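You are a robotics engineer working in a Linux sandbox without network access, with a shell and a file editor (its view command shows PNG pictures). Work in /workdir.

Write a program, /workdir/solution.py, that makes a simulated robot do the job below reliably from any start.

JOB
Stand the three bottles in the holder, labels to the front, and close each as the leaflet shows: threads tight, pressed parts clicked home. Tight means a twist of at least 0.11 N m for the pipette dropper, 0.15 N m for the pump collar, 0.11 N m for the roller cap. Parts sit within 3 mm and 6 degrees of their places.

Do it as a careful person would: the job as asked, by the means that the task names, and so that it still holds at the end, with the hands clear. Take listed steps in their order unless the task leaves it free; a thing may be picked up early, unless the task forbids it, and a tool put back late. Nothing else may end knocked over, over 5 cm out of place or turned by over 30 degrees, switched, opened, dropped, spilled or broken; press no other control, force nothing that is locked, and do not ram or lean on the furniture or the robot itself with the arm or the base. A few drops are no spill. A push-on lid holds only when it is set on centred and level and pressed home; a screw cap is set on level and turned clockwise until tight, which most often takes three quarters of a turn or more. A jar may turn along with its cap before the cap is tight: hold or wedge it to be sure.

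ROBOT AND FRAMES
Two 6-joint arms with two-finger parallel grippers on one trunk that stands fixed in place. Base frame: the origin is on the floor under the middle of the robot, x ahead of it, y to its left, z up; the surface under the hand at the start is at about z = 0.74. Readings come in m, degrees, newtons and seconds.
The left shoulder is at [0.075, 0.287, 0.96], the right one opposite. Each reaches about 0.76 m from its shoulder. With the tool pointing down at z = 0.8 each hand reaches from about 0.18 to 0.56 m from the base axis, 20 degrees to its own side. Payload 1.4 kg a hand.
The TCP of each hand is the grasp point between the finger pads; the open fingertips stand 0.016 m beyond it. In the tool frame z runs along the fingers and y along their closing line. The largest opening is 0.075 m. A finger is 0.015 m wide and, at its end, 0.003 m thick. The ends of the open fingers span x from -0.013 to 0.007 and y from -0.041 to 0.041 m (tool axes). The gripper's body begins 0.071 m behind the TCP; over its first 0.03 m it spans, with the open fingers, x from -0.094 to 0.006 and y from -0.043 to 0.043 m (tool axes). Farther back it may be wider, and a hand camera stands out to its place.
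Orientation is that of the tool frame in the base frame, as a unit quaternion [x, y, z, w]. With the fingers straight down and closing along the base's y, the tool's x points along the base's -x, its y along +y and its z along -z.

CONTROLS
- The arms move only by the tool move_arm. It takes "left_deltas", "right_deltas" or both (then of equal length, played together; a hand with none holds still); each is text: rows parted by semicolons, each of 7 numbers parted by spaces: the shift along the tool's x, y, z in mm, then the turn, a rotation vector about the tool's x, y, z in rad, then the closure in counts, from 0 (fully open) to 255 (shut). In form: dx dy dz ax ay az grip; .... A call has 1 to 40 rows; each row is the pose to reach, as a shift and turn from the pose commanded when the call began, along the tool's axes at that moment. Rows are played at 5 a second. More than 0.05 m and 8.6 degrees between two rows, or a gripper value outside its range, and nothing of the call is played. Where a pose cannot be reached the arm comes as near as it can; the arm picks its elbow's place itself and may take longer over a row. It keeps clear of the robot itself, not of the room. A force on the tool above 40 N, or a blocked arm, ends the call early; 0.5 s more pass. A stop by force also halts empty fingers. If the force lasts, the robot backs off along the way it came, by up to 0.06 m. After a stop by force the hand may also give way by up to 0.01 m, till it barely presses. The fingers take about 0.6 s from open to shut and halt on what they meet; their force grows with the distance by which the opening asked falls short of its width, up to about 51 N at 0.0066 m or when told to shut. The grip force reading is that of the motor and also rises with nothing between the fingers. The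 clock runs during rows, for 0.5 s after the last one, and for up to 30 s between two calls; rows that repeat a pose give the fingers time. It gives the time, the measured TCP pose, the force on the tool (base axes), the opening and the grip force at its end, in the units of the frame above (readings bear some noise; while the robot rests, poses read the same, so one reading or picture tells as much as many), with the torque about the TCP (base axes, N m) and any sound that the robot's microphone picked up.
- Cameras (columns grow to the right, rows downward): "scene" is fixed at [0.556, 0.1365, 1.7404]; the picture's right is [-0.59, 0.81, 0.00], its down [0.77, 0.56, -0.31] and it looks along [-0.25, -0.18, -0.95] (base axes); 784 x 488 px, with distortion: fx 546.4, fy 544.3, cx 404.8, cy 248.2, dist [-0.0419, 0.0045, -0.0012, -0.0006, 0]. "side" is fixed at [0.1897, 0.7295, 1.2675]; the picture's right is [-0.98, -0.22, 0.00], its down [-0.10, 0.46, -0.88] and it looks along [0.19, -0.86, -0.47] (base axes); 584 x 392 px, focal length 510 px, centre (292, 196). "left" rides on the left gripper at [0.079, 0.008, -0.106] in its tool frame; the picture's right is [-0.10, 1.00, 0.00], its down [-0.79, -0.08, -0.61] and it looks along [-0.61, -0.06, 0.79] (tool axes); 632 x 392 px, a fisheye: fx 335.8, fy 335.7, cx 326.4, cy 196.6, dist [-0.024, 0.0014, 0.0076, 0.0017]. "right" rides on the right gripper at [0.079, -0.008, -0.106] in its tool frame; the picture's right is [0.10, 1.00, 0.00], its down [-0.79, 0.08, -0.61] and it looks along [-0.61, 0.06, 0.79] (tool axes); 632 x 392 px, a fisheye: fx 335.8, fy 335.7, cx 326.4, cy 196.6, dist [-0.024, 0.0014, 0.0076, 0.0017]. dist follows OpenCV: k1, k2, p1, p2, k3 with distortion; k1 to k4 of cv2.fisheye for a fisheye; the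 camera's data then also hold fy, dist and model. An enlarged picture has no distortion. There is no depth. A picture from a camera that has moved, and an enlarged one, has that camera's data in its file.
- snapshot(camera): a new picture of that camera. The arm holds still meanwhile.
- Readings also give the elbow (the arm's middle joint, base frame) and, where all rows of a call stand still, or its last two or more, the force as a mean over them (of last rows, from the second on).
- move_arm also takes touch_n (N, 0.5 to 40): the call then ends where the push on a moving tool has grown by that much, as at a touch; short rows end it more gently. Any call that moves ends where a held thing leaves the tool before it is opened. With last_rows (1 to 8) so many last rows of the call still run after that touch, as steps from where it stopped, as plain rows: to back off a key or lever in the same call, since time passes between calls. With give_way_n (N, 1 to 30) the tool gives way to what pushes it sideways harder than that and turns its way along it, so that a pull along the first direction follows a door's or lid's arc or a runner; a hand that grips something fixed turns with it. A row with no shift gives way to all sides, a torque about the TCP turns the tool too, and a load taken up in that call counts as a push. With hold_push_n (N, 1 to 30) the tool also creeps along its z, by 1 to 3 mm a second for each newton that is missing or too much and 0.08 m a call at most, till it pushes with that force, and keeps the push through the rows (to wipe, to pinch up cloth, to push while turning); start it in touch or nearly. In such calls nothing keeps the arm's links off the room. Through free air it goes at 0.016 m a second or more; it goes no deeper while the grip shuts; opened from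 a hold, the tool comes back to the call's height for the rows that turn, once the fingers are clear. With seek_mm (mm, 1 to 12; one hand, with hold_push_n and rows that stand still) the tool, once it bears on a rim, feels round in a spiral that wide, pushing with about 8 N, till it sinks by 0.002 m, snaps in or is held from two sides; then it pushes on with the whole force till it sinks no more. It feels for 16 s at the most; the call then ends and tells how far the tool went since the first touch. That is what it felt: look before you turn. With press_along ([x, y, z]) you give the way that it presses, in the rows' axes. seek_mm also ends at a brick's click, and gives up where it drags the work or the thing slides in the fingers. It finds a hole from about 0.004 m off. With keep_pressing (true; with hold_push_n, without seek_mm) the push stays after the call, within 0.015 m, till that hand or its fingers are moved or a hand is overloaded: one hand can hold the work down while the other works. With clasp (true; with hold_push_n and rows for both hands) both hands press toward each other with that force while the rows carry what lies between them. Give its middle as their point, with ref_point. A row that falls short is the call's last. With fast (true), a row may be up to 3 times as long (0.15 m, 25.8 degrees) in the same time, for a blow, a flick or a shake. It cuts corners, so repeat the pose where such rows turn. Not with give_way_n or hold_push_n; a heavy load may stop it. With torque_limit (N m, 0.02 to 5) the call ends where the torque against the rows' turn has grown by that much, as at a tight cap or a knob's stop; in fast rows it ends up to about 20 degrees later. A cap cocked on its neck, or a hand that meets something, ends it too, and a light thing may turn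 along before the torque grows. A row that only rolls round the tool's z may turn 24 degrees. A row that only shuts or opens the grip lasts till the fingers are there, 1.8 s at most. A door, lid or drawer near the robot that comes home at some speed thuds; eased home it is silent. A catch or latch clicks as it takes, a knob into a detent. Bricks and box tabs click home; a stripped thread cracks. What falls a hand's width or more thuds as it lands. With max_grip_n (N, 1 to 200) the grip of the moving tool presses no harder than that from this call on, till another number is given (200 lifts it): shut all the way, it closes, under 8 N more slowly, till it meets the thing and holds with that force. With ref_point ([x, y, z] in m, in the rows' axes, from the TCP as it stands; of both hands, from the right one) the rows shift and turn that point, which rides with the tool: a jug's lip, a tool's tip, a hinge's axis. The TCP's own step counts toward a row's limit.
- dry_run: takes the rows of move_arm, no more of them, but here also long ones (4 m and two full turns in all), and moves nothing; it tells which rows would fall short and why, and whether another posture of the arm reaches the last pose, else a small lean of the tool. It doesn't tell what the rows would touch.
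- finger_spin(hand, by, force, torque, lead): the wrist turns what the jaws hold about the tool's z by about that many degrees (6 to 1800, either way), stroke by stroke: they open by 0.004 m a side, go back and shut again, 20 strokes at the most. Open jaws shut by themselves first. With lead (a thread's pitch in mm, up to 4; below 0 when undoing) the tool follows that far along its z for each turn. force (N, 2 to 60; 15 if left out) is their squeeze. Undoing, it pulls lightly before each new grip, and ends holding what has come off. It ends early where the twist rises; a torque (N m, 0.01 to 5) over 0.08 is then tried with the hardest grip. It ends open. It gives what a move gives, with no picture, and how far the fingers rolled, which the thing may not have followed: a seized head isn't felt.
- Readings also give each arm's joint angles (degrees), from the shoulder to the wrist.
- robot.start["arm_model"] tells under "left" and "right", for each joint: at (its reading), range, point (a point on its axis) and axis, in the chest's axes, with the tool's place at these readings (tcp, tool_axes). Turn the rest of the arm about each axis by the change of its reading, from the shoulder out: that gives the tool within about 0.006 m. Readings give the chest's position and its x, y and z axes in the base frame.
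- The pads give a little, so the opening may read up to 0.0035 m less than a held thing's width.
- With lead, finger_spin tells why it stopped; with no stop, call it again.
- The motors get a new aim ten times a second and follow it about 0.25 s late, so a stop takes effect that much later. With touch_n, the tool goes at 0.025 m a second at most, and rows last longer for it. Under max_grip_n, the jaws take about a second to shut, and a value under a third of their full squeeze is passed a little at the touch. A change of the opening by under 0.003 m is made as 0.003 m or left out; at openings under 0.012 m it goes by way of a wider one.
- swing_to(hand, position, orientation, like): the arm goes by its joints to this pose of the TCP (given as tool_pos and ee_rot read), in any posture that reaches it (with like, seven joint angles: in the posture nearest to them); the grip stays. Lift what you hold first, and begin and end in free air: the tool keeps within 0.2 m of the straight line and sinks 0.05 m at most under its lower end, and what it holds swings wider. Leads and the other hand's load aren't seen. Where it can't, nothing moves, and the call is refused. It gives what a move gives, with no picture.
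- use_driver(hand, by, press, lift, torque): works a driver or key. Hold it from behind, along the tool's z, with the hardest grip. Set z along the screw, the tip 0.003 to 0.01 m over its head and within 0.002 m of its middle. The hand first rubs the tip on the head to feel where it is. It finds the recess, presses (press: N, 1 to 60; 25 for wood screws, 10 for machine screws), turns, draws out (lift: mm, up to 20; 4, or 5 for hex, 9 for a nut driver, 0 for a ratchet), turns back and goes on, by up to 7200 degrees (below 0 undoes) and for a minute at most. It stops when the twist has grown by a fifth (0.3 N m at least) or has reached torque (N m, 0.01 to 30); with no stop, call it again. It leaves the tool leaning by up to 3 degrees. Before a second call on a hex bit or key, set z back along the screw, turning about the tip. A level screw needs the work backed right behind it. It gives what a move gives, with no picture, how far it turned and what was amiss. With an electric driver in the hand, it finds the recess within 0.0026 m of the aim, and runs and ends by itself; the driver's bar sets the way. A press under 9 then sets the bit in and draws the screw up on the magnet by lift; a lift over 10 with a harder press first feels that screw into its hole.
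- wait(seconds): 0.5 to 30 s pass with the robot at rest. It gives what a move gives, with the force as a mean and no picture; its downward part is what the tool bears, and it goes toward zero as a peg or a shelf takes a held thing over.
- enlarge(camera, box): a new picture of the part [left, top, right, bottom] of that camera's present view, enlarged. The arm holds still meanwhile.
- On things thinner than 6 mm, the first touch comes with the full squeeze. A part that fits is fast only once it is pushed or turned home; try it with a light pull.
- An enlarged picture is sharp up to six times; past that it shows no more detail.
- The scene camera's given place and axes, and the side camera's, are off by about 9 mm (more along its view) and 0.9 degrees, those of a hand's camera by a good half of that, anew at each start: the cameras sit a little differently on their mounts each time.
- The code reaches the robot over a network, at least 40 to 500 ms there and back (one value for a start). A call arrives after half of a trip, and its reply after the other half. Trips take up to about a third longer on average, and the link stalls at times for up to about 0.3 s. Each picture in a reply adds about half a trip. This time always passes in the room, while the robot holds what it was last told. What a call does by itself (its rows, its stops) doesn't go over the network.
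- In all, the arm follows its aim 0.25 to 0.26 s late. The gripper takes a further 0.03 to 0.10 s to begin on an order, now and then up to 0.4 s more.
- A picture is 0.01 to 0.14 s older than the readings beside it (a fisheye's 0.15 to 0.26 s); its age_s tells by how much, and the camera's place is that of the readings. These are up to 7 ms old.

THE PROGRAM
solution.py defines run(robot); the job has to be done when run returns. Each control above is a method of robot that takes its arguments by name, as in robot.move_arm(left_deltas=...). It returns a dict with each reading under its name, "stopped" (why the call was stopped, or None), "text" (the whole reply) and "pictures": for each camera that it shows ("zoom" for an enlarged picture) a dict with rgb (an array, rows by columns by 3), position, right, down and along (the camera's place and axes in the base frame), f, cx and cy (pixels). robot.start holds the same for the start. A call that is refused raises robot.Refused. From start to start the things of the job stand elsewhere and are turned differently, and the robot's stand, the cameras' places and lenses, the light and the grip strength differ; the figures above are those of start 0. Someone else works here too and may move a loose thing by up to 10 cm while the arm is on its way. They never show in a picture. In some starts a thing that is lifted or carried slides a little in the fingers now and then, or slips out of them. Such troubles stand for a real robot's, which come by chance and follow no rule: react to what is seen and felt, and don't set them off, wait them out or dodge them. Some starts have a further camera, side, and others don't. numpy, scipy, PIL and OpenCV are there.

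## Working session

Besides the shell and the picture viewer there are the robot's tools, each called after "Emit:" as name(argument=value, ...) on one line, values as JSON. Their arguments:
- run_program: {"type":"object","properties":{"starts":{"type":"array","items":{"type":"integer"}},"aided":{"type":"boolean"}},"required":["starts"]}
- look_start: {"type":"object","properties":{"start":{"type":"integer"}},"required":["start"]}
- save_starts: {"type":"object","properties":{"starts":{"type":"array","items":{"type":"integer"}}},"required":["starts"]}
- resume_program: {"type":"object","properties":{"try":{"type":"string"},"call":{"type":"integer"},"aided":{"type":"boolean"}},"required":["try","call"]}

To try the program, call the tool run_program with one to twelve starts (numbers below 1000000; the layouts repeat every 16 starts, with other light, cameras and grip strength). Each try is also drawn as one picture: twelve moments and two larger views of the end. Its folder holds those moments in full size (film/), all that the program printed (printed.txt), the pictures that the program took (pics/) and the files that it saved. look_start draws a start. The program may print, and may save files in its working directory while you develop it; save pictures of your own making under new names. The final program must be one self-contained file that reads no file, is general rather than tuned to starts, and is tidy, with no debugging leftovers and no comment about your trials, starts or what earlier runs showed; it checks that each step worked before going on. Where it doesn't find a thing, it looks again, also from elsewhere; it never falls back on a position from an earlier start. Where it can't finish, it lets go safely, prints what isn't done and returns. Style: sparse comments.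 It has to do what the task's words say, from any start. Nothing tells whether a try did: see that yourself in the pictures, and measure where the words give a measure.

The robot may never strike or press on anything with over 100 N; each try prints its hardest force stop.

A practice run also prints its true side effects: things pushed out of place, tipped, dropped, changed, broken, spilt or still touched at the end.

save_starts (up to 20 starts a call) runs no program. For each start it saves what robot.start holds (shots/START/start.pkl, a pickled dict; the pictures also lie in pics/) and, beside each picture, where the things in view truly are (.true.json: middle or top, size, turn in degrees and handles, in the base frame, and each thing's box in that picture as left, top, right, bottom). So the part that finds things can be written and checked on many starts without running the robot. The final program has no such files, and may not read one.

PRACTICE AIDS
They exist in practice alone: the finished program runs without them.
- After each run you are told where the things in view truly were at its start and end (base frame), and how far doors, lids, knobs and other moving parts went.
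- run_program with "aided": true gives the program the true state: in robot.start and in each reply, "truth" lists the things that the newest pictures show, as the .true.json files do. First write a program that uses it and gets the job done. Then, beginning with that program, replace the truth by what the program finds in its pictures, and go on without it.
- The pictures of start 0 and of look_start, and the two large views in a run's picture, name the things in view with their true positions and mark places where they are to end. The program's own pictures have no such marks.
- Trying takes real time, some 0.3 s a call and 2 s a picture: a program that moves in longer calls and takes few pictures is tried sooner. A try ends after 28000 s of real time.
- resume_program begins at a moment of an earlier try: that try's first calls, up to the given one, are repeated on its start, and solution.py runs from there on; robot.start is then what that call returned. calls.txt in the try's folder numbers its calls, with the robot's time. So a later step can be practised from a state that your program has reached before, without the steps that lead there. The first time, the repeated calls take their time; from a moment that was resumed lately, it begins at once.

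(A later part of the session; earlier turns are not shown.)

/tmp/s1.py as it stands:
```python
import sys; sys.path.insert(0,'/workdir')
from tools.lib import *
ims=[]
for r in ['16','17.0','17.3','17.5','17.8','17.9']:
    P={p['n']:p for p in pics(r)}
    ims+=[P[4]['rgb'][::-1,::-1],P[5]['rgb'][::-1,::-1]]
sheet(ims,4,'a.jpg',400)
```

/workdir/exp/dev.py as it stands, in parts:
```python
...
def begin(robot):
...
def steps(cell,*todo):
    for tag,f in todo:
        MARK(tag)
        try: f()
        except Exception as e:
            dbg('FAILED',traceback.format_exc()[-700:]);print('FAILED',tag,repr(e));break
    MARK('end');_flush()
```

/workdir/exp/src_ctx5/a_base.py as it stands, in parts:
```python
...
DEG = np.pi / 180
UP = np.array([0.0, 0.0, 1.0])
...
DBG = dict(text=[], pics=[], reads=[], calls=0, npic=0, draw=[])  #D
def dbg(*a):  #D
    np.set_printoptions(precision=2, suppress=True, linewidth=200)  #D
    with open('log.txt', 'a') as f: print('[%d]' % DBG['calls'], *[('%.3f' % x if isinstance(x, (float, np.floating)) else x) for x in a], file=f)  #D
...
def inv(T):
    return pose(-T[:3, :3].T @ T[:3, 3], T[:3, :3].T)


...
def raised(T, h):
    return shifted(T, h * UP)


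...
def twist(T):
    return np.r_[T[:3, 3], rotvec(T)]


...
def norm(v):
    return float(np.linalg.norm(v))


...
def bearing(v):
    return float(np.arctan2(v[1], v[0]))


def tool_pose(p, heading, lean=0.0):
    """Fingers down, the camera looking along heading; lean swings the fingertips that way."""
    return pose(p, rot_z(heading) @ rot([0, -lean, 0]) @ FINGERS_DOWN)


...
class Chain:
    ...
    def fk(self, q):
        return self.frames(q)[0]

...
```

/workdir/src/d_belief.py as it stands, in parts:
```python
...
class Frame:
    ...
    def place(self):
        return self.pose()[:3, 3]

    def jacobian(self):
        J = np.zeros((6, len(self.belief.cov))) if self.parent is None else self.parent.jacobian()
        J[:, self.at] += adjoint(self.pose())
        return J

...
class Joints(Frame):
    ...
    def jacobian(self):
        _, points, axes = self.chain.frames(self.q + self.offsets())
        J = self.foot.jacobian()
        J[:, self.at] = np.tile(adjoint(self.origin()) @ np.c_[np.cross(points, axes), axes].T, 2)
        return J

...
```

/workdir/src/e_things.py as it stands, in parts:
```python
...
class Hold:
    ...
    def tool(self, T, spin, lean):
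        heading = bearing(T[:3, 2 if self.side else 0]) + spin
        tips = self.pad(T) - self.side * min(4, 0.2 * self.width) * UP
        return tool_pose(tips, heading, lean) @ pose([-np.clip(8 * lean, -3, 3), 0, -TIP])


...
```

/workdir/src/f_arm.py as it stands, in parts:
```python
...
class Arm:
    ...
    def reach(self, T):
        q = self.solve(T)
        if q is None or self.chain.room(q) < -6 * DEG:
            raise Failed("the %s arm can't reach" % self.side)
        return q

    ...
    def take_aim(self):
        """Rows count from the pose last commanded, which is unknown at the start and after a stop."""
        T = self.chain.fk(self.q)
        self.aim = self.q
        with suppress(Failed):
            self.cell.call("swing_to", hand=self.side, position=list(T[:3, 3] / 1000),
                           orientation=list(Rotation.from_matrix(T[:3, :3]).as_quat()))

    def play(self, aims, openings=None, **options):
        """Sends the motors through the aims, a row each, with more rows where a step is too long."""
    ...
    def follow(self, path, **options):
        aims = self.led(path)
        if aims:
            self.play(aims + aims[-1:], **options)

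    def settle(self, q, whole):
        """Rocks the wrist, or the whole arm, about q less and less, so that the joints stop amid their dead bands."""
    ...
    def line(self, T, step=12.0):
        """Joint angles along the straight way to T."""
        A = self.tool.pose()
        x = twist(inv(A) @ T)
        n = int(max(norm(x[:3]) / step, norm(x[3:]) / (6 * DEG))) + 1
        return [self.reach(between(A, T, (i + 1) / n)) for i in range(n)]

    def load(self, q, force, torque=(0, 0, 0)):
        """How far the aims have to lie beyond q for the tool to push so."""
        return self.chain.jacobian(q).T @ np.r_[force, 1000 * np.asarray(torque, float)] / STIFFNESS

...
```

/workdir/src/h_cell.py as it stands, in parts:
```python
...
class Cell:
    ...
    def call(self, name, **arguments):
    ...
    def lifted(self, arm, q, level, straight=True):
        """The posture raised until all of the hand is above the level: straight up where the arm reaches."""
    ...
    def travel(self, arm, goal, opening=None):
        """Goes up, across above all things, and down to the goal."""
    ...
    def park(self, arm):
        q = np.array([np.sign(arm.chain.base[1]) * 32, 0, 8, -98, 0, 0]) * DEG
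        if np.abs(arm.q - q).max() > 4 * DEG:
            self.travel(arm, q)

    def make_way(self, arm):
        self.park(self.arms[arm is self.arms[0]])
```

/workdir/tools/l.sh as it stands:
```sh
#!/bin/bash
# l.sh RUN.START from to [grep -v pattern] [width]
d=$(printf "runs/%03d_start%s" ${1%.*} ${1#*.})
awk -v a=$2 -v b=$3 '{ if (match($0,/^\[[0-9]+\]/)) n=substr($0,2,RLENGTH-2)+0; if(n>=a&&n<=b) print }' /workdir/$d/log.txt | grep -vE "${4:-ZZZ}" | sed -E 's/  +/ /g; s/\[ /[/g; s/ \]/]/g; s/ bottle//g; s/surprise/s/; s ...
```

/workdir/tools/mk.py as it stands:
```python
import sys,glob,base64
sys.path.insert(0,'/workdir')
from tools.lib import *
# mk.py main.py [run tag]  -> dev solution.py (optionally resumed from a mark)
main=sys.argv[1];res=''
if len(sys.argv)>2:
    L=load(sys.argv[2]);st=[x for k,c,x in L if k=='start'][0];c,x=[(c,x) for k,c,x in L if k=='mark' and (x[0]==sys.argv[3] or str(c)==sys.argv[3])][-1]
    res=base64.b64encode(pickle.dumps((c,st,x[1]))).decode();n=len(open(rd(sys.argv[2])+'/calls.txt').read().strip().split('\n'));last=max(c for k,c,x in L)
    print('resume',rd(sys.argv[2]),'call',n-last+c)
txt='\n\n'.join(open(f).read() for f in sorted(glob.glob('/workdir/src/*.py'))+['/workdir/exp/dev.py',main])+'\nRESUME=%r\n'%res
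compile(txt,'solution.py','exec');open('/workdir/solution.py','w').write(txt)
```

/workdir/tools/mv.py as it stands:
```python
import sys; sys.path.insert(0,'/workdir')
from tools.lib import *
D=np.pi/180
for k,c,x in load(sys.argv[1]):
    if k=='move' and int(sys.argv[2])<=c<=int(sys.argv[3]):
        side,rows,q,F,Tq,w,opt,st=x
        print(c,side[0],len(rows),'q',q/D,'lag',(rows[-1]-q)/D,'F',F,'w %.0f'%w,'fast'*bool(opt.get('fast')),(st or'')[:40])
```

```bash
cd /workdir && ls runs/019_start47 | head -20; python3 - <<'E'
import json,glob
for f in glob.glob('/workdir/shots/15/**/*scene*.true.json',recursive=True):
    for t in json.load(open(f)) if isinstance(json.load(open(f)),list) else json.load(open(f))['things']:
        print({k:v for k,v in t.items() if k in('name','centre','size','yaw','tilt','foot_top_z')})
E
```

```text
calls.txt
film
film.png
log.pkl
log.txt
p001.jpg
p002.jpg
p003.jpg
p004.jpg
p005.jpg
p006.jpg
p007.jpg
p008.jpg
p009.jpg
p010.jpg
p011.jpg
p012.jpg
p013.jpg
p014.jpg
p015.jpg
{'name': 'capping holder', 'centre': [0.513, 0.033, 0.758], 'size': [0.21, 0.09, 0.036], 'yaw': -66.0, 'tilt': 0, 'foot_top_z': [0.74, 0.776]}
{'name': 'dropper show bottle', 'centre': [0.577, 0.238, 0.781], 'size': [0.034, 0.034, 0.074], 'yaw': -96.0, 'tilt': 0, 'foot_top_z': [0.744, 0.818]}
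{'name': 'spray show bottle', 'centre': [0.515, 0.328, 0.781], 'size': [0.034, 0.034, 0.074], 'yaw': -96.0, 'tilt': 0, 'foot_top_z': [0.744, 0.818]}
{'name': 'roller show bottle', 'centre': [0.59, 0.321, 0.781], 'size': [0.034, 0.034, 0.074], 'yaw': -96.0, 'tilt': 0, 'foot_top_z': [0.744, 0.818]}
{'name': 'spray pump', 'centre': [0.538, -0.257, 0.789], 'size': [0.02, 0.02, 0.079], 'yaw': -90.0, 'tilt': 0, 'foot_top_z': [0.75, 0.829]}
{'name': 'neck wiper', 'centre': [0.476, -0.166, 0.751], 'size': [0.017, 0.017, 0.013], 'yaw': -71.0, 'tilt': 71, 'foot_top_z': [0.738, 0.765]}
{'name': 'pipette dropper', 'centre': [0.481, -0.142, 0.761], 'size': [0.025, 0.025, 0.099], 'yaw': 31.0, 'tilt': 103, 'foot_top_z': [0.735, 0.786]}
{'name': 'pump collar', 'centre': [0.471, -0.271, 0.751], 'size': [0.026, 0.026, 0.014], 'yaw': -90.0, 'tilt': 0, 'foot_top_z': [0.744, 0.758]}
{'name': 'spray button', 'centre': [0.398, -0.22, 0.751], 'size': [0.014, 0.014, 0.014], 'yaw': -90.0, 'tilt': 0, 'foot_top_z': [0.744, 0.758]}
{'name': 'spray cover', 'centre': [0.448, 0.335, 0.767], 'size': [0.033, 0.033, 0.047], 'yaw': -96.0, 'tilt': 0, 'foot_top_z': [0.744, 0.791]}
{'name': 'roller ball', 'centre': [0.471, -0.221, 0.755], 'size': [0.015, 0.015, 0.022], 'yaw': -90.0, 'tilt': 0, 'foot_top_z': [0.744, 0.766]}
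{'name': 'roller cap', 'centre': [0.462, 0.249, 0.759], 'size': [0.024, 0.024, 0.031], 'yaw': -96.0, 'tilt': 0, 'foot_top_z': [0.744, 0.775]}
{'name': 'closure tray', 'centre': [0.466, -0.221, 0.774], 'size': [0.17, 0.22, 0.068], 'yaw': -90.0, 'tilt': 0, 'foot_top_z': [0.74, 0.808]}
```

```bash
cd /workdir && tools/l.sh 19.47 338 392 "pic|TEXT|NOT SEEN white|fit button" 200 | head -100
```

```text
[338] fit holder sup 0.86 weak 0.44 n 300 s 2.8 [-2.15 -1.38 -2.63 -0.02 0.08 -0.06]
[338] fit green sup 0.85 weak 0.67 n 124 s 4.9 [0.14 0.44 -0.25 0.33 -0.12 -3.45]
[338] ===== over button t=628 real 1465
[338] turn 90.000 cost 0.064 rise 0.000
[340] settle True [-0.05 -0.09 -0.05 0.04 0.23 -0.07]
[341] fit green sup 0.77 weak 0.68 n 35 s 1.9 [-1.93 0.49 0.33 0.16 0.26 0.7]
[341] line up [0.59 -1.47 0.] gap 10.398 tilt [0.36 -1.29 -0.9] <button [517 33 859 874] y-71 t2> <green [516 34 754 828] y-67 t0>
[342] settle False [0.03 0.02 -0.15 0.01 -0.32 -0.07]
[343] fit green sup 0.80 weak 0.70 n 27 s 1.4 [-0.46 0.37 -0.51 0.04 0.05 0.2]
[343] line up [0.76 -0.85 0.] gap 11.793 tilt [0.57 -1.48 -0.99] <button [518 34 860 874] y-71 t2> <green [516 34 754 828] y-67 t0>
[344] settle False [-0.1 0.08 -0.17 0.09 0.01 -0.04]
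[345] fit green sup 0.84 weak 0.65 n 20 s 0.5 [0.63 0. -0.09 0.01 -0.08 -0.02]
[345] line up [1.11 0.09 0.] gap 11.720 tilt [1.03 -1.47 -0.86] <button [517 35 860 874] y-71 t2> <green [516 34 754 828] y-67 t0>
[346] settle False [0.01 -0.1 -0.09 -0.02 0.05 -0.08]
[347] NOT SEEN green
[347] line up [0.79 0.59 -0.] gap 13.002 tilt [1.25 -1.49 -0.74] <button [517 35 861 876] y-71 t2> <green [516 34 754 828] y-67 t0>
[348] settle False [0.01 0.07 -0.16 0.1 0.25 -0.08]
[349] fit green sup 0.82 weak 0.70 n 26 s 0.6 [0. 0.29 0.26 0.07 0.02 0.09]
[349] line up [-0.32 0.66 0.] gap 12.466 tilt [1.36 -1.19 -0.71] <button [516 35 860 875] y-71 t2> <green [516 34 754 828] y-67 t0>
[350] settle False [0.14 0.01 -0.02 -0.11 0.06 -0.1]
[351] fit green sup 0.77 weak 0.69 n 27 s 0.7 [-0.79 -0.06 0.01 0. 0.12 0.17]
[351] line up [0.09 0.72 0.] gap 12.371 tilt [1.12 -1.35 -0.82] <button [517 35 860 875] y-71 t2> <green [516 34 754 828] y-67 t0>
[352] swung in [-1.05 0.29 3.28] entry 6.200 [-7.5 -4.9 1.7] lag [0.01 1.98 -0.39 0.34 -0.08 0.15]
[353] fit green sup 0.89 weak 0.76 n 47 s 3.4 [0.27 0.2 -2.25 -0.1 -0.17 0.01]
[353] seen [-0.77 0.29 5.01] <button [515 34 847 862] y-71 t1> <green [516 34 754 828] y-67 t0>
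[353] resting [-0.69 -0.05 5.31]
[353] turn 90.000 cost 0.016 rise 0.000
[355] fit green sup 0.75 weak 0.17 n 72 s 3.4 [-3.75 -0.87 -0.75 -0.14 0.32 0.33]
[355] line up [1.48 -3.44 0.] gap 9.330 tilt [-0.38 -1.24 -0.34] <button [518 33 853 868] y-70 t1> <green [516 34 754 828] y-67 t0>
[356] settle False [-0.04 0.23 -0.17 0.03 -0.46 -0.02]
[357] fit green sup 0.85 weak 0.49 n 35 s 1.8 [0.14 2.53 0.95 0.4 -0.01 -0.1]
[357] line up [0.01 -0.91 0.] gap 7.233 tilt [0.42 -0.81 0.2] <button [517 34 854 868] y-70 t2> <green [516 34 754 828] y-67 t0>
[358] settle False [-0.04 -0.01 0. -0.41 0.17 -0.15]
[359] fit green sup 0.84 weak 0.47 n 30 s 0.7 [0.13 0.99 0.32 0.16 0.01 -0.]
[359] line up [1.4 1.53 -0.] gap 7.772 tilt [1.01 -1.28 0.33] <button [518 37 854 869] y-70 t2> <green [516 34 754 828] y-67 t0>
[360] settle False [-0.05 -0.03 -0.01 0.38 0.19 -0.04]
[361] fit green sup 0.88 weak 0.55 n 36 s 2.7 [1.38 -0.17 1.04 0.04 -0.2 -0.19]
[361] line up [-0.43 0.41 0.] gap 5.704 tilt [1.08 -0.64 0.46] <button [515 35 854 868] y-70 t1> <green [516 34 754 828] y-67 t0>
[362] swung in [-0.86 -0.95 4.8] entry 6.200 [-4.1 -2.7 2.3] lag [-0.01 2.19 -0.44 0.14 -0.07 0.15]
[363] fit green sup 0.94 weak 0.65 n 45 s 2.6 [0.56 -0.34 -1.6 -0.12 -0.11 0.07]
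[363] seen [-0.56 -0.66 6.11] <button [514 34 848 863] y-70 t1> <green [516 34 754 828] y-67 t0>
[363] resting [-0.58 -0.59 6.05]
[363] turn 90.000 cost 0.009 rise 0.000
[365] fit green sup 0.78 weak 0.48 n 64 s 3.1 [-3.05 -0.56 1.22 0.05 0.24 0.18]
[365] line up [2.87 -1.76 0.] gap 9.245 tilt [-0.09 -1.26 -0.14] <button [519 33 856 870] y-70 t2> <green [516 34 754 828] y-67 t0>
[366] settle False [-0.01 0.05 -0.16 0.11 -0.34 -0.11]
[367] fit green sup 0.92 weak 0.66 n 31 s 0.6 [0.51 -0.43 0.04 -0.04 -0.11 0.04]
[367] line up [0.82 -0.8 0.] gap 8.970 tilt [0.46 -0.86 0.1] <button [517 34 857 871] y-70 t1> <green [516 34 754 828] y-67 t0>
[368] settle False [0.02 0.05 -0.18 -0.11 -0.01 -0.13]
[369] fit green sup 0.89 weak 0.79 n 30 s 0.5 [0.23 0.04 -0.02 0.02 -0.05 0.07]
[369] line up [0.94 0.55 0.] gap 9.365 tilt [0.81 -0.95 0.21] <button [517 35 857 872] y-70 t1> <green [516 34 754 828] y-67 t0>
[370] settle False [-0.01 0.01 -0.14 0.06 0.2 -0.13]
[371] fit green sup 0.94 weak 0.66 n 31 s 0.6 [0.5 0.03 0.15 0.03 -0.08 0.03]
[371] line up [-0.08 0.56 -0.] gap 9.161 tilt [1. -0.68 0.25] <button [516 35 857 872] y-70 t1> <green [516 34 754 828] y-67 t0>
[372] swung in [-1.22 -0.27 4.35] entry 6.200 [-5.2 -3.5 2.6] lag [-0.04 2.09 -0.38 0.21 -0.06 0.12]
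[373] fit green sup 0.95 weak 0.77 n 49 s 3.3 [0.09 -0.03 -2.15 -0.14 -0.02 -0.04]
[373] seen [-0.71 -0.4 5.88] <button [514 34 848 862] y-70 t0> <green [516 34 754 828] y-67 t0>
[373] resting [-0.71 -0.41 5.88]
[373] turn 90.000 cost 0.008 rise 0.000
[375] fit green sup 0.71 weak 0.50 n 41 s 2.2 [-1.8 1.15 1.43 0.21 0.3 0.04]
[375] line up [0.11 -1.47 -0.] gap 10.155 tilt [0.01 -0.78 0.08] <button [517 34 857 871] y-70 t1> <green [516 34 754 828] y-67 t0>
[376] settle False [-0.01 0.01 0.05 -0.01 -0.23 -0.13]
[377] fit green sup 0.92 weak 0.81 n 30 s 1.1 [0.14 -0.62 0.3 -0.05 -0. 0.06]
[377] line up [1.5 -0.41 -0.] gap 9.464 tilt [0.23 -1.06 0.07] <button [517 34 857 872] y-70 t1> <green [516 34 754 828] y-67 t0>
[378] settle False [-0.04 -0.05 0.06 -0.13 0.04 -0.14]
[379] fit green sup 0.91 weak 0.66 n 26 s 1.2 [0.85 0.67 -0.25 0.09 -0.14 0.]
[379] line up [-0.01 0.12 0.] gap 9.479 tilt [0.75 -0.78 0.22] <button [516 35 857 872] y-70 t1> <green [516 34 754 828] y-67 t0>
[380] swung in [-0.83 -0.38 3.37] entry 6.200 [-8.3 -6.7 1.] lag [-0.06 1.98 -0.36 0.23 -0.01 0.14]
[381] fit green sup 0.92 weak 0.74 n 48 s 2.5 [0.23 -1.92 -1.66 -0.3 -0.17 -0.]
[381] seen [-0.33 1.32 4.99] <button [515 34 847 862] y-70 t0> <green [516 34 754 828] y-67 t0>
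[381] resting [-0.27 1.08 5.21]
[381] turn 90.000 cost 0.006 rise 0.000
[383] fit green sup 0.82 weak 0.75 n 50 s 3.3 [-1.93 2.05 2.27 0.38 0.28 0.01]
[383] line up [0.44 -1.62 -0.] gap 6.728 tilt [-0.23 -0.53 0.09] <button [517 33 854 869] y-70 t1> <green [516 34 754 828] y-67 t0>
[384] settle False [-0.03 0.03 0.11 0.06 -0.12 -0.11]
[385] fit green sup 0.88 weak 0.66 n 35 s 1.9 [0.51 -0.27 -0.96 -0.07 -0.16 0.05]
[385] line up [0.15 -0.75 0.] gap 6.690 tilt [0.24 -0.55 0.16] <button [516 34 855 869] y-70 t1> <green [516 34 754 828] y-67 t0>
[386] settle False [-0.07 0. 0.13 -0.04 0.17 -0.02]
[387] fit green sup 0.90 weak 0.55 n 33 s 1.0 [1.23 -0.56 0.06 -0.05 -0.21 -0.05]
[387] line up [0.25 0.47 0.] gap 5.896 tilt [0.76 -0.57 0.31] <button [516 35 854 868] y-70 t1> <green [516 34 754 828] y-67 t0>
[388] swung in [-1.02 0.12 3.77] entry 6.200 [-8.8 -6.5 1.7] lag [-0.02 2. -0.35 0.24 -0.11 0.14]
[389] fit green sup 0.97 weak 0.79 n 47 s 3.4 [0.07 0.11 -1.99 -0.11 0.03 0.03]
[389] seen [-0.5 -0.02 5.44] <button [515 34 847 862] y-70 t1> <green [516 34 754 828] y-67 t0>
[389] resting [-0.47 -0.14 5.55]
[389] TROUBLE the button doesn't go in
```

```bash
cd /workdir && python3 tools/mv.py 19.47 336 392 | cut -c1-170
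```

```text
336 r 14 q [ 36.99  47.83 -32.39 -48.91   1.61  -3.21] lag [ 0.14  1.81 -1.92  1.31 -0.83 -0.46] F [-10.7  -7.7  -3. ] w 13  
339 r 3 q [ 37.22  47.58 -27.07 -53.96  -0.22  -6.24] lag [ 0.38 -1.68  0.06 -1.23 -0.94 -0.65] F [ 7.1  4.6 -1.5] w 13  
340 r 22 q [ 37.18  46.98 -27.12 -54.71  -0.22  -6.32] lag [ 0.05  0.1   0.05  0.03 -0.09  0.07] F [-3.2 -2.3 -0.7] w 13 fast 
342 r 16 q [ 37.18  46.97 -27.14 -54.94  -0.11  -6.28] lag [-0.03 -0.22 -0.05  0.09  0.19  0.07] F [-2.  -2.4 -1.9] w 13 fast 
344 r 16 q [ 37.05  46.99 -27.19 -54.88   0.21  -6.27] lag [ 0.1  -0.28 -0.03  0.    0.05  0.04] F [-1.1 -0.1 -1. ] w 13 fast 
346 r 16 q [ 37.02  46.9  -27.21 -54.8    0.39  -6.28] lag [-0.01 -0.1  -0.11  0.06  0.    0.08] F [-6.8 -6.  -2.4] w 13 fast 
348 r 16 q [ 37.    46.99 -27.42 -54.51   0.63  -6.26] lag [-0.01 -0.27 -0.04 -0.05 -0.22  0.08] F [6.7 4.6 1.4] w 13 fast 
350 r 16 q [ 37.12  46.94 -27.3  -54.69   0.42  -6.28] lag [-0.14 -0.21 -0.18  0.1  -0.19  0.1 ] F [1.9 0.9 0.6] w 13 fast 
352 r 6 q [ 37.07  48.46 -27.01 -55.11   0.49  -6.3 ] lag [ 0.01  1.98 -0.39  0.34 -0.08  0.15] F [-7.5 -4.9  1.7] w 13  
354 r 3 q [ 37.29  47.65 -27.47 -54.7   -0.33  -5.31] lag [ 0.29 -1.64 -1.47  1.27 -0.43  0.72] F [-0.8 -1.4 -4.1] w 13  
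356 r 16 q [ 37.25  47.77 -27.42 -54.91   0.29  -5.22] lag [ 0.04 -0.43 -0.03  0.02  0.3   0.02] F [-0.2 -0.4 -0.7] w 13 fast 
358 r 16 q [ 37.17  47.76 -27.42 -55.45   0.71  -5.28] lag [ 0.04 -0.19 -0.2   0.45 -0.06  0.15] F [ 0.6  0.8 -0.1] w 13 fast 
360 r 16 q [ 37.1   47.76 -27.43 -54.6    0.72  -5.22] lag [ 0.05 -0.17 -0.19 -0.1  -0.18  0.04] F [4.  3.  1.2] w 13 fast 
362 r 5 q [ 37.05  48.35 -27.09 -54.82   0.77  -5.28] lag [-0.01  2.19 -0.44  0.14 -0.07  0.15] F [-4.1 -2.7  2.3] w 13  
364 r 3 q [ 37.33  47.88 -28.42 -53.93  -0.49  -5.27] lag [ 0.34 -1.79 -0.85  0.95 -0.68  0.12] F [ 3.5  1.8 -3.6] w 13  
366 r 16 q [ 37.3   47.93 -28.5  -53.61   0.08  -5.28] lag [ 0.01 -0.25 -0.04 -0.05  0.23  0.11] F [-4.6 -4.1 -2.1] w 13 fast 
368 r 16 q [ 37.29  47.89 -28.53 -53.72   0.38  -5.3 ] lag [-0.02 -0.25 -0.02  0.1   0.1   0.13] F [-3.4 -2.6 -2.3] w 13 fast 
370 r 16 q [ 37.24  47.91 -28.64 -53.44   0.58  -5.28] lag [ 0.01 -0.21 -0.06 -0.01 -0.1   0.13] F [1.4 1.1 0.1] w 13 fast 
372 r 6 q [ 37.24  49.   -28.4  -53.7    0.61  -5.26] lag [-0.04  2.09 -0.38  0.21 -0.06  0.12] F [-5.2 -3.5  2.6] w 13  
374 r 3 q [ 37.4   47.92 -28.83 -53.34  -0.18  -5.18] lag [ 0.37 -1.75  0.41 -0.52 -0.91  0.02] F [9.5 6.1 0.2] w 13  
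376 r 16 q [ 37.35  47.93 -28.7  -53.6   -0.09  -5.28] lag [ 0.01 -0.21 -0.25  0.03  0.21  0.13] F [ 3.4  1.8 -0.2] w 13 fast 
378 r 16 q [ 37.26  47.9  -28.58 -53.59   0.28  -5.28] lag [ 0.04 -0.15 -0.26  0.15  0.07  0.14] F [-2.  -1.8 -2.4] w 13 fast 
380 r 6 q [ 37.26  49.14 -28.37 -53.9    0.3   -5.28] lag [-0.06  1.98 -0.36  0.23 -0.01  0.14] F [-8.3 -6.7  1. ] w 13  
382 r 3 q [ 37.44  48.22 -28.84 -53.34  -0.52  -5.21] lag [ 0.36 -2.07  0.27  0.63 -0.65  0.03] F [ 6.1  4.2 -2. ] w 13  
384 r 16 q [ 37.4   48.25 -28.67 -53.49  -0.18  -5.26] lag [ 0.03 -0.23 -0.31  0.04  0.21  0.11] F [ 1.1  0.  -0.2] w 13 fast 
386 r 16 q [ 37.29  48.22 -28.42 -53.72   0.19  -5.19] lag [ 0.07 -0.2  -0.33  0.1  -0.01  0.02] F [-2.2 -1.  -1.4] w 13 fast 
388 r 5 q [ 37.28  49.03 -28.2  -54.01   0.3   -5.29] lag [-0.02  2.   -0.35  0.24 -0.11  0.14] F [-8.8 -6.5  1.7] w 13  
391 l 3 q [ 32.12  -1.36   8.38 -97.92   0.33   0.41] lag [ 0.06 -0.24 -0.11 -0.09  0.05 -0.  ] F [-0.1  0.5 -2.2] w 52  
392 r 3 q [ 37.29  49.39 -28.5  -54.1    0.18  -5.27] lag [-0.01 -0.12  0.02 -0.18  0.01 -0.  ] F [1.1 1.2 0. ] w 27  
```

```bash
cd /workdir && grep -h -B0 "TEXT" runs/019_start3[56]/log.txt | grep -i block | cut -c1-420 | head -4; cat exp/s1.py; cat tools/lib.py | head -60
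```

```text
[316]   TEXT ['stops so far: 1', 'stopped in row 2 (right hand): the arm was blocked (hand on something outside); the commanded pose is now the measured one']
[340]   TEXT ['stops so far: 2', 'stopped in row 2 (right hand): the arm was blocked (hand on something outside); the commanded pose is now the measured one']
[385]   TEXT ['stops so far: 3', 'stopped in row 2 (right hand): the arm was blocked; the commanded pose is now the measured one']
[464]   TEXT ['stops so far: 1', 'stopped in row 2 (right hand): the arm was blocked; the commanded pose is now the measured one']
def seek(cell,arm,mm,push,rows=3):
    down=arm.tool.pose()[:3,:3].T@-UP
    q0=arm.q;t0=DBG['clock'];T0=arm.tool.place()
    r=cell.call('move_arm',**{arm.side+'_deltas':'; '.join(['0 0 0 0 0 0 255']*rows)},hold_push_n=push,seek_mm=mm,press_along=[float(x) for x in down])
    arm.aim=None
    dbg(' seek','t',DBG['clock']-t0,'dq',(arm.q-q0)/DEG,'dp',arm.tool.place()-T0,arm.force,r['stopped'])
def run(robot):
    c=begin(robot);DBG['keep']=False
    arm=[a for a in c.arms if a.held][0];part=arm.held;seat=c.seats[part.name];home=seat.local.copy()
    def trial(bias):
        seat.local=shifted(home,[*bias,0]);seat.play=1.2
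        turn,rise=choose_turn(c,arm,seat);c.clicked=False
        line_up(c,arm,seat,turn);swing_in(arm,seat,7);seat.local=home;look_at_mouth(c,arm,seat)
        dbg(' seen',bias,seat.offset(part),TRUTH(part.name),TRUTH(seat.base.name))
        if seat.offset(part)[2]>seat.caught:
            seek(c,arm,MM,PUSH);look_at_mouth(c,arm,seat)
            dbg(' after',seat.offset(part),TRUTH(part.name),TRUTH(seat.base.name))
        if c.clicked: raise Failed('clicked')
        arm.follow(arm.line(raised(arm.tool.pose(),seat.entry+10-seat.offset(part)[2]),6));look_at_mouth(c,arm,seat)
    steps(c,*[(str(b),lambda b=b:trial(b)) for b in BIAS])
MM,PUSH=4,6
BIAS=[(2,0),(0,2.5),(-2,-2),(0,-3),(3,2)]
import pickle,glob,sys,cv2,numpy as np
np.set_printoptions(precision=2,suppress=True,linewidth=200)
def rd(r):
    r=str(r)
    if '/' in r: return r
    a=r.split('.')
    return sorted(glob.glob('/workdir/runs/%03d_start%s'%(int(a[0]),a[1] if len(a)>1 else '*')))[0]
def load(r):
    o=[]
    with open(rd(r)+'/log.pkl','rb') as f:
        while 1:
            try:o.append(pickle.load(f))
            except EOFError:break
    return o
class Pic(dict):
    def __missing__(s,k):
        if k=='rgb': return cv2.imread(glob.glob(s['dir']+'/p%03d.*'%s['n'])[0])[:,:,::-1].copy()
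        raise KeyError(k)
def pics(r): return [Pic(x,dir=rd(r),call=c) for k,c,x in load(r) if k=='pic']
def sheet(ims,cols,name,w=520,h=None,rgb=True):
    h=h or w;o=[]
    for i in ims:
        i=np.ascontiguousarray(i[:,:,::-1] if rgb else i);k=min(w/i.shape[1],h/i.shape[0])
        i=cv2.resize(i,(int(i.shape[1]*k),int(i.shape[0]*k)),interpolation=cv2.INTER_AREA if k<1 else cv2.INTER_CUBIC)
        c=np.zeros((h,w,3),np.uint8);c[:i.shape[0],:i.shape[1]]=i;o.append(c)
    while len(o)%cols: o.append(o[0]*0)
    cv2.imwrite('/workdir/v/'+name,np.vstack([np.hstack(o[i:i+cols]) for i in range(0,len(o),cols)]))
def src(*names,g=None):
    for n in names:
        f=glob.glob('/workdir/src/%s_*.py'%n)[0]
        exec(compile(open(f).read(),f,'exec'),g)
def draw(v,items,k=1,blockers=(),crop=None):
    im=np.clip(v.rgb,0,255).astype(np.uint8)
    im=cv2.resize(im,None,fx=k,fy=k,interpolation=cv2.INTER_CUBIC);allp=[]
    for s,T in items:
        P,t=v.visible_edges(s,T,[b for b in list(items)+list(blockers) if b[1] is not T])
        if len(P)==0: continue
        Q,uv,n=v.outline(P,t,T);off,cl=v.nearest_edges(uv,n,2.0)
        for u,o,c in zip((uv+.5)*k-.5,off,cl):
            cv2.circle(im,(int(round(u[0])),int(round(u[1]))),1,(0,255,0) if c>.5 and abs(o)<.8 else (255,0,0),-1);allp.append(u)
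    if crop is not None and allp:
        a=np.maximum(np.min(allp,0)-crop,0).astype(int);b=(np.max(allp,0)+crop).astype(int);im=im[a[1]:b[1],a[0]:b[0]]
    return im
def fitdims(G,make,x0,sig,obs,prior,rounds=3,reach=(4,3,2),gap=5,verbose=True):
    """obs: list of [view,T,mean,blockers]; refines dims and poses together (Schur complement)."""
    from scipy.spatial import cKDTree
    x=np.array(x0,float);x0=x.copy();sig=np.array(sig,float)
    for it in range(rounds*3):
        r=reach[min(it//3,len(reach)-1)];H=np.diag(1/sig**2);b=H@(x0-x);S=make(x);keep=[];res=[]
        Sd=[make(x+0.05*np.eye(len(x))[j]) for j in range(len(x))]
        for o in obs:
            v,T,mean,bl=o[:4];pr=o[4] if len(o)>4 else prior
            P,t=v.visible_edges(S,T,bl,gap)
            if len(P)<8: continue
            Q,uv,n=v.outline(P,t,T);off,cl=v.nearest_edges(uv,n,r)
            g=np.c_[n,-(n*Q[:,:2]).sum(1)/Q[:,2]]*v.f/Q[:,2:]@T[:3,:3];J=np.c_[g,np.cross(P,g)];D=[]
            for s in Sd:
                P2,t2=s.edges(G['inv'](T)[:3,3],gap*np.linalg.norm(T[:3,3])/v.f);d,i=cKDTree(np.c_[P2,t2*3]).query(np.c_[P,t*3])
                e=P2[i]-P;tm=G['unit'](t+t2[i]);e-=tm*(e*tm).sum(1)[:,None];e[np.linalg.norm(e,axis=1)>.12]=0
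                D.append((e*g).sum(1)/.05)
```

```bash
cd /workdir && python3 - <<'E'
import sys; sys.path.insert(0,'/workdir')
from tools.lib import *
D=np.pi/180
np.set_printoptions(precision=1,suppress=True,linewidth=200)
for r in ('19.35','19.36','19.39','19.45','19.32'):
    L=[(c,x) for k,c,x in load(r) if k=='move']
    for i,(c,x) in enumerate(L):
        if x[7]:
            for c,x in L[i-2:i+1]:
                side,rows,q,F,Tq,w,opt,st=x
                print(r,c,side[0],len(rows),'q',q/D,'lag',(rows[-1]-q)/D,'F',F,(st or'')[:60])
E
```

```text
19.35 314 r 2 q [ 27.3  53.4 -30.3 -50.5  -0.7  -2.7] lag [-0.   6.2  3.7  6.6 -0.  -0. ] F [-1.6 -0.5 15.2] 
19.35 315 r 2 q [ 27.2  53.5 -29.8 -50.6  -0.6  -2.7] lag [ 0.1  8.1  4.4  8.8 -0.1  0. ] F [ 3.8  2.6 20.3] 
19.35 316 r 2 q [ 27.3  53.1 -30.2 -51.   -0.7  -2.7] lag [ 0.1 10.4  6.  11.4 -0.   0. ] F [2.7 1.4 4.6] stopped in row 2 (right hand): the arm was blocked (hand on 
19.35 338 r 2 q [ 25.8  54.4 -31.6 -47.6  12.1  26.6] lag [ 0.   7.8  4.6  8.2 -1.7 -0.2] F [-0.3 -0.6 19.2] 
19.35 339 r 2 q [ 25.8  55.1 -32.5 -46.6  12.1  26.6] lag [ 0.   9.   6.7  9.2 -2.1 -0.2] F [-2.  -0.8 23.2] 
19.35 340 r 2 q [ 25.8  54.5 -32.1 -48.3  12.4  26.6] lag [ 0.  11.5  7.4 13.  -2.8 -0.2] F [-2.4 -1.5  5.1] stopped in row 2 (right hand): the arm was blocked (hand on 
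19.35 383 r 2 q [ 25.5  55.  -33.6 -45.6  12.6  26.8] lag [-0.1  5.9  3.7  5.9 -1.3 -0. ] F [ 2.7  1.8 14.9] 
19.35 384 r 2 q [ 25.6  55.2 -33.6 -45.5  12.6  26.8] lag [-0.2  7.7  4.8  7.7 -1.7 -0.1] F [-2.9 -0.8 19.3] 
19.35 385 r 2 q [ 25.5  56.2 -34.3 -45.9  12.7  26.8] lag [-0.   8.6  6.6 10.  -2.3 -0.1] F [ 0.1 -0.5  3.1] stopped in row 2 (right hand): the arm was blocked; the comm
19.36 462 r 2 q [ 14.6  26.9  19.1 -91.7   3.6  -1.7] lag [-0.   2.6  1.8  6.2 -0.3  0.1] F [ 1.2 -0.2  6.7] 
19.36 463 r 2 q [ 14.5  27.1  19.1 -91.5   3.6  -1.7] lag [ 0.   3.8  2.8  9.3 -0.5  0.1] F [ 0.6  1.6 10.4] 
19.36 464 r 2 q [ 14.6  26.9  19.1 -92.2   3.7  -1.8] lag [-0.1  5.6  4.1 14.  -0.8  0.3] F [-1.2  0.1  2.2] stopped in row 2 (right hand): the arm was blocked; the comm
```

```bash
cd /workdir && cat > exp/p1.py <<'E'
def run(robot):
    c=begin(robot);DBG['keep']=False
    L,R=c.arms
    c.park(R);c.park(L)
    arm=L
    def info(tag):
        lag=arm.aim-arm.q if arm.aim is not None else np.zeros(6)
        x=twist(inv(arm.chain.fk(arm.q))@arm.chain.fk(arm.q+lag))
        dbg(tag,'lag',lag/DEG,'cart %.0f %.0f'%(norm(x[:3]),norm(x[3:])/DEG),'F',arm.force,'z %.1f'%arm.tool.place()[2])
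    def touch(p,lean):
        T=tool_pose(p,bearing(np.array(p)-arm.chain.base),lean*DEG)
        c.travel(arm,arm.reach(raised(T,40)),0)
        arm.follow(arm.line(raised(T,-25),6))
        g=arm.q.copy();arm.play([g+arm.load(g,[0,0,-5])]*3);return arm.q.copy()
    def at(g,f): return g+arm.load(g,[0,0,-f])
    def trial(p,lean):
        dbg('SPOT',p,lean)
        g=touch(p,lean)
        try:
            for f in range(8,46,2):
                x=twist(inv(arm.chain.fk(g))@arm.chain.fk(at(g,f)));want=(f,(at(g,f)-arm.q)/DEG,norm(x[:3]),norm(x[3:])/DEG)
                arm.play([at(g,f)]*2)
                last=(f,(arm.aim-arm.q)/DEG,arm.force)
        except Failed as e: dbg(' ramp ok',*last,'failed at',*want,str(e)[-90:])
        top=f
        g=touch(p,lean)
        for n in (2,3):
          try:
            for f in range(top,48,4):
                arm.play([at(g,10)]*2+[at(g,f)]*n+[at(g,10)]*2,fast=True);dbg(' pulse ok',n,f)
          except Failed as e: dbg(' pulse failed',n,f,str(e)[-120:]);g=touch(p,lean)
        for base in (5,top-8):
            arm.play([at(g,base)]*2)
            d=arm.chain.jacobian(g)[:3]@arm.load(g,[0,0,-1]);Ra=arm.chain.fk(arm.aim)[:3,:3]
            for k in range(3):
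                r=c.call('move_arm',left_deltas='; '.join(['0 0 0 0 0 0 255']*8),hold_push_n=30,press_along=[float(v) for v in Ra.T@-UP],keep_pressing=True)
                dbg(' hold push',base,k,'F',arm.force,'dq',(arm.q-g)/DEG,r['stopped'])
                if r['stopped']: break
            arm.aim=None;arm.take_aim();g=touch(p,lean)
        c.travel(arm,c.lifted(arm,arm.q,900))
    steps(c,*[(str(a),lambda a=a:trial(*a)) for a in (([300,-60,756],15),([310,-230,756],15),([310,-230,756],32),([300,-60,756],-8))])
E
python3 tools/mk.py exp/p1.py; python3 - <<'E'
import json,glob
for f in glob.glob('/workdir/shots/13/**/*scene*.true.json',recursive=True):
    J=json.load(open(f))
    for t in J if isinstance(J,list) else J['things']:
        if 'tray' in t['name'] or 'holder' in t['name'] or 'dropper' in t['name']: print(t['name'],t['centre'],t['yaw'])
E
```

```text
capping holder [0.417, -0.061, 0.758] -34.0
dropper show bottle [0.506, 0.154, 0.781] -90.0
pipette dropper [0.345, -0.335, 0.756] -32.0
show bottle tray [0.441, 0.196, 0.745] -90.0
closure tray [0.419, -0.272, 0.774] -86.0
```

Emit:
run_program(starts=[15], aided=true)

```text
start 15: the program ran to its end; ended at 97 s after 54 calls; force stops 1, the hardest at 42 N; side effects: none; picture: runs/023_start15/film.png
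truly, at the start (base frame, m): capping holder middle [0.513, 0.033, 0.758], turned -66.0 degrees; dropper show bottle middle [0.577, 0.238, 0.781], turned -96.0 degrees; spray show bottle middle [0.515, 0.328, 0.781], turned -96.0 degrees; roller show bottle middle [0.59, 0.321, 0.781], turned -96.0 degrees; spray pump middle [0.538, -0.257, 0.789], turned -90.0 degrees; neck wiper middle [0.476, -0.166, 0.751], turned -71.0 degrees; pipette dropper middle [0.481, -0.142, 0.761], turned 31.0 degrees; pump collar middle [0.471, -0.271, 0.751], turned -90.0 degrees; spray button middle [0.398, -0.22, 0.751], turned -90.0 degrees; spray cover middle [0.448, 0.335, 0.767], turned -96.0 degrees; roller ball middle [0.471, -0.221, 0.755], turned -90.0 degrees; roller cap middle [0.462, 0.249, 0.759], turned -96.0 degrees; closure tray middle [0.466, -0.221, 0.774], turned -90.0 degrees
truly, at the end (base frame, m): capping holder middle [0.513, 0.033, 0.758], turned -66.0 degrees; dropper show bottle middle [0.577, 0.238, 0.781], turned -96.0 degrees; spray show bottle middle [0.515, 0.328, 0.781], turned -96.0 degrees; roller show bottle middle [0.59, 0.321, 0.781], turned -96.0 degrees; spray pump middle [0.538, -0.257, 0.789], turned -90.0 degrees; neck wiper middle [0.476, -0.166, 0.751], turned -71.0 degrees; pipette dropper middle [0.481, -0.142, 0.761], turned 31.0 degrees; pump collar middle [0.471, -0.271, 0.751], turned -90.0 degrees; spray button middle [0.398, -0.22, 0.751], turned -90.0 degrees; spray cover middle [0.448, 0.335, 0.767], turned -96.0 degrees; roller ball middle [0.471, -0.221, 0.755], turned -90.0 degrees; roller cap middle [0.462, 0.249, 0.759], turned -96.0 degrees; closure tray middle [0.466, -0.221, 0.774], turned -90.0 degrees
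FAILED ([310, -230, 756], 15) Failed("the left arm can't reach")
```

```bash
cd /workdir && tools/l.sh 23.15 0 100 "ZZZ" 260 | head -50; python3 tools/mv.py 23.15 4 26 | cut -c1-170
```

```text
[4] ===== ([300, -60, 756], 15) t=10 real 15
[4] SPOT [300, -60, 756] 15
[23] TEXT ['stopped in row 2 (left hand): the arm was blocked (hand on something outside); the commanded pose is now the measured one']
[23] ramp ok 36 [0.83 9.63 5.05 3.68 -2.26 0.17] [-2.9 -1.9 31.9] failed at 38 [0.83 10.22 5.37 3.89 -2.27 0.17] 138.053 21.193 he arm was blocked (hand on something outside); the commanded pose is now the measured one
[28] pulse ok 2 38
[29] pulse ok 2 42
[30] pulse ok 2 46
[31] pulse ok 3 38
[32] pulse ok 3 42
[33] TEXT ['stopped in row 6 (left hand): the force on the tool passed its limit at 42 N (the readings are from after the stop); the commanded pose is now the measured one']
[33] pulse failed 3 46 on the tool passed its limit at 42 N (the readings are from after the stop); the commanded pose is now the measured one
[39] hold push 5 0 F [-6.5 9.9 27.2] dq [0. 0.58 -0.7 0.71 0.03 0.02] None
[40] hold push 5 1 F [-7.1 9.7 29.8] dq [-0.03 1.05 -1.22 1.26 0.01 0.03] None
[41] hold push 5 2 F [-6.6 9.3 30.4] dq [0. 1.19 -1.28 1.33 -0.02 0.02] None
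[47] hold push 30 0 F [-3.4 2.9 30.8] dq [-0.32 0.88 0.35 0.66 -0.05 -0.47] None
[48] hold push 30 1 F [-2.7 3.5 32.] dq [-0.3 0.92 0.25 0.77 -0.1 -0.48] None
[49] hold push 30 2 F [-3.6 4.3 32.9] dq [-0.29 0.97 0.2 0.82 -0.13 -0.48] None
[54] ===== ([310, -230, 756], 15) t=97 real 142
[54] SPOT [310, -230, 756] 15
[54] FAILED Traceback (most recent call last):
 File "solution.py", line 2225, in steps
 try: f()
 ~^^
 File "solution.py", line 2271, in <lambda>
 steps(c,*[(str(a),lambda a=a:trial(*a)) for a in (([300,-60,756],15),([310,-230,756],15),([310,-230,756],32),([300,-60,756],-8))])
 ~~~~~^^^^
 File "solution.py", line 2248, in trial
 g=touch(p,lean)
 File "solution.py", line 2242, in touch
 c.travel(arm,arm.reach(raised(T,40)),0)
 ~~~~~~~~~^^^^^^^^^^^^^^
 File "solution.py", line 981, in reach
 raise Failed("the %s arm can't reach" % self.side)
<run_path>.Failed: the left arm can't reach

[54] ===== end t=97 real 142
4 l 15 q [ 32.04  -0.39   7.4  -97.01  -0.28  -0.09] lag [-0.39 -1.26  1.35 -1.99 -0.39  0.74] F [6.1 3.8 5.2] w 75  
5 l 27 q [-56.61  41.12   1.56 -57.13  -0.12  -0.37] lag [-0.09  0.7   1.04 -1.29  0.69  0.28] F [ 0.6 -0.9  2.7] w 75  
6 l 12 q [-56.48  45.19   3.97 -63.8    0.1    0.36] lag [ 0.39  4.67  1.17 -5.32 -0.21  0.27] F [-4.8  3.8 15.9] w 75  
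7 l 3 q [-56.58  45.06   3.96 -63.64   0.19   0.33] lag [ 0.1   1.6   0.81  0.35 -0.09  0.03] F [ 1.4 -1.8  6.4] w 75  
8 l 2 q [-56.53  45.07   4.   -63.63   0.18   0.31] lag [-0.05  2.35  1.25  0.81 -0.    0.02] F [ 0.4 -3.   7.2] w 75  
9 l 2 q [-56.61  45.1    4.03 -63.65   0.22   0.3 ] lag [ 0.03  2.91  1.54  1.04 -0.05  0.04] F [ 1.1 -3.2  9.9] w 75  
10 l 2 q [-56.54  45.07   4.06 -63.63   0.18   0.32] lag [-0.04  3.52  1.83  1.24 -0.01  0.02] F [ 0.1 -2.4 11. ] w 75  
11 l 2 q [-56.62  45.09   4.11 -63.68   0.39   0.3 ] lag [ 0.04  4.09  2.1   1.48 -0.22  0.04] F [ 1.3 -3.3 13.8] w 75  
12 l 2 q [-56.71  45.13   4.16 -63.74   0.68   0.32] lag [ 0.13  4.64  2.37  1.75 -0.51  0.02] F [-1.1 -1.1 15.1] w 75  
13 l 2 q [-56.72  45.17   4.15 -63.69   0.68   0.26] lag [ 0.14  5.19  2.7   1.91 -0.52  0.08] F [-3.1  0.2 17.5] w 75  
14 l 2 q [-56.79  45.19   4.18 -63.71   0.82   0.22] lag [ 0.21  5.76  2.99  2.13 -0.66  0.12] F [-1.6  0.2 17.6] w 75  
15 l 2 q [-56.91  45.22   4.21 -63.69   1.08   0.25] lag [ 0.33  6.31  3.29  2.32 -0.93  0.09] F [-2.6  0.3 19.8] w 75  
16 l 2 q [-56.92  45.27   4.24 -63.72   1.12   0.31] lag [ 0.34  6.86  3.57  2.55 -0.98  0.03] F [-1.3 -0.5 23.5] w 75  
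17 l 2 q [-57.11  45.31   4.5  -63.71   1.6    0.29] lag [ 0.53  7.41  3.63  2.75 -1.46  0.05] F [-3.4 -1.2 23.5] w 75  
18 l 2 q [-57.19  45.35   4.57 -63.67   1.81   0.25] lag [ 0.61  7.95  3.89  2.92 -1.68  0.1 ] F [-2.6 -0.2 25.7] w 74  
19 l 2 q [-57.2   45.71   4.61 -63.68   1.91   0.21] lag [ 0.62  8.18  4.16  3.14 -1.78  0.14] F [-3.3  0.7 26.8] w 74  
20 l 2 q [-57.23  45.88   4.68 -63.7    1.97   0.23] lag [ 0.65  8.59  4.42  3.36 -1.84  0.12] F [-2.6 -0.9 27.9] w 74  
21 l 2 q [-57.36  45.94   4.67 -63.58   2.27   0.11] lag [ 0.78  9.13  4.75  3.45 -2.14  0.24] F [-2.9 -1.8 29.3] w 74  
22 l 2 q [-57.41  46.02   4.69 -63.61   2.39   0.18] lag [ 0.83  9.63  5.05  3.68 -2.26  0.17] F [-2.9 -1.9 31.9] w 74  
23 l 2 q [-57.65  45.33   4.21 -64.     2.82   0.29] lag [ 1.07 10.92  5.85  4.28 -2.7   0.06] F [-0.2 -0.3  6.2] w 75  stopped in row 2 (left hand): the arm wa
25 l 10 q [-56.36  40.74   2.01 -57.26  -0.11  -0.18] lag [ 0.36  1.08  0.58 -1.16 -0.59 -0.45] F [ 0.5 -1.3  3. ] w 75  
26 l 12 q [-56.54  45.29   3.78 -63.6    0.28   0.43] lag [ 0.18  4.56  1.41 -5.53 -0.39  0.19] F [-3.2  2.9 16.3] w 75  
```

```bash
cd /workdir && cat > exp/p2.py <<'E'
def run(robot):
    c=begin(robot);DBG['keep']=False
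    def trial(arm,q):
        q=np.array(q)*DEG;c.make_way(arm);c.travel(arm,q);arm.settle(q,True);q0=arm.q.copy()
        for mask in ([0,0,0,1,1,0],[1,1,0,0,0,0]):
            xs=np.r_[np.arange(0.4,2.1,0.15),np.arange(0.4,-1.3,-0.15)];o=[]
            if mask[0]: xs=xs*1.2
            for x in xs:
                arm.play([q0+np.array(mask)*x*DEG*[0.5,1,1,1,1,1]]*2);o.append((arm.q-q0)/DEG)
            o=np.array(o);dbg(arm.side,'aim',xs)
            for j in np.flatnonzero(mask): dbg(' j',j,o[:,j])
            arm.settle(q,True);q0=arm.q.copy()
    L,R=c.arms
    steps(c,('r',lambda:trial(R,[30,38,-22,-76,0,0])),('l',lambda:trial(L,[-30,40,-35,-60,5,20])))
E
python3 tools/mk.py exp/p2.py
```

```text
(no output)
```

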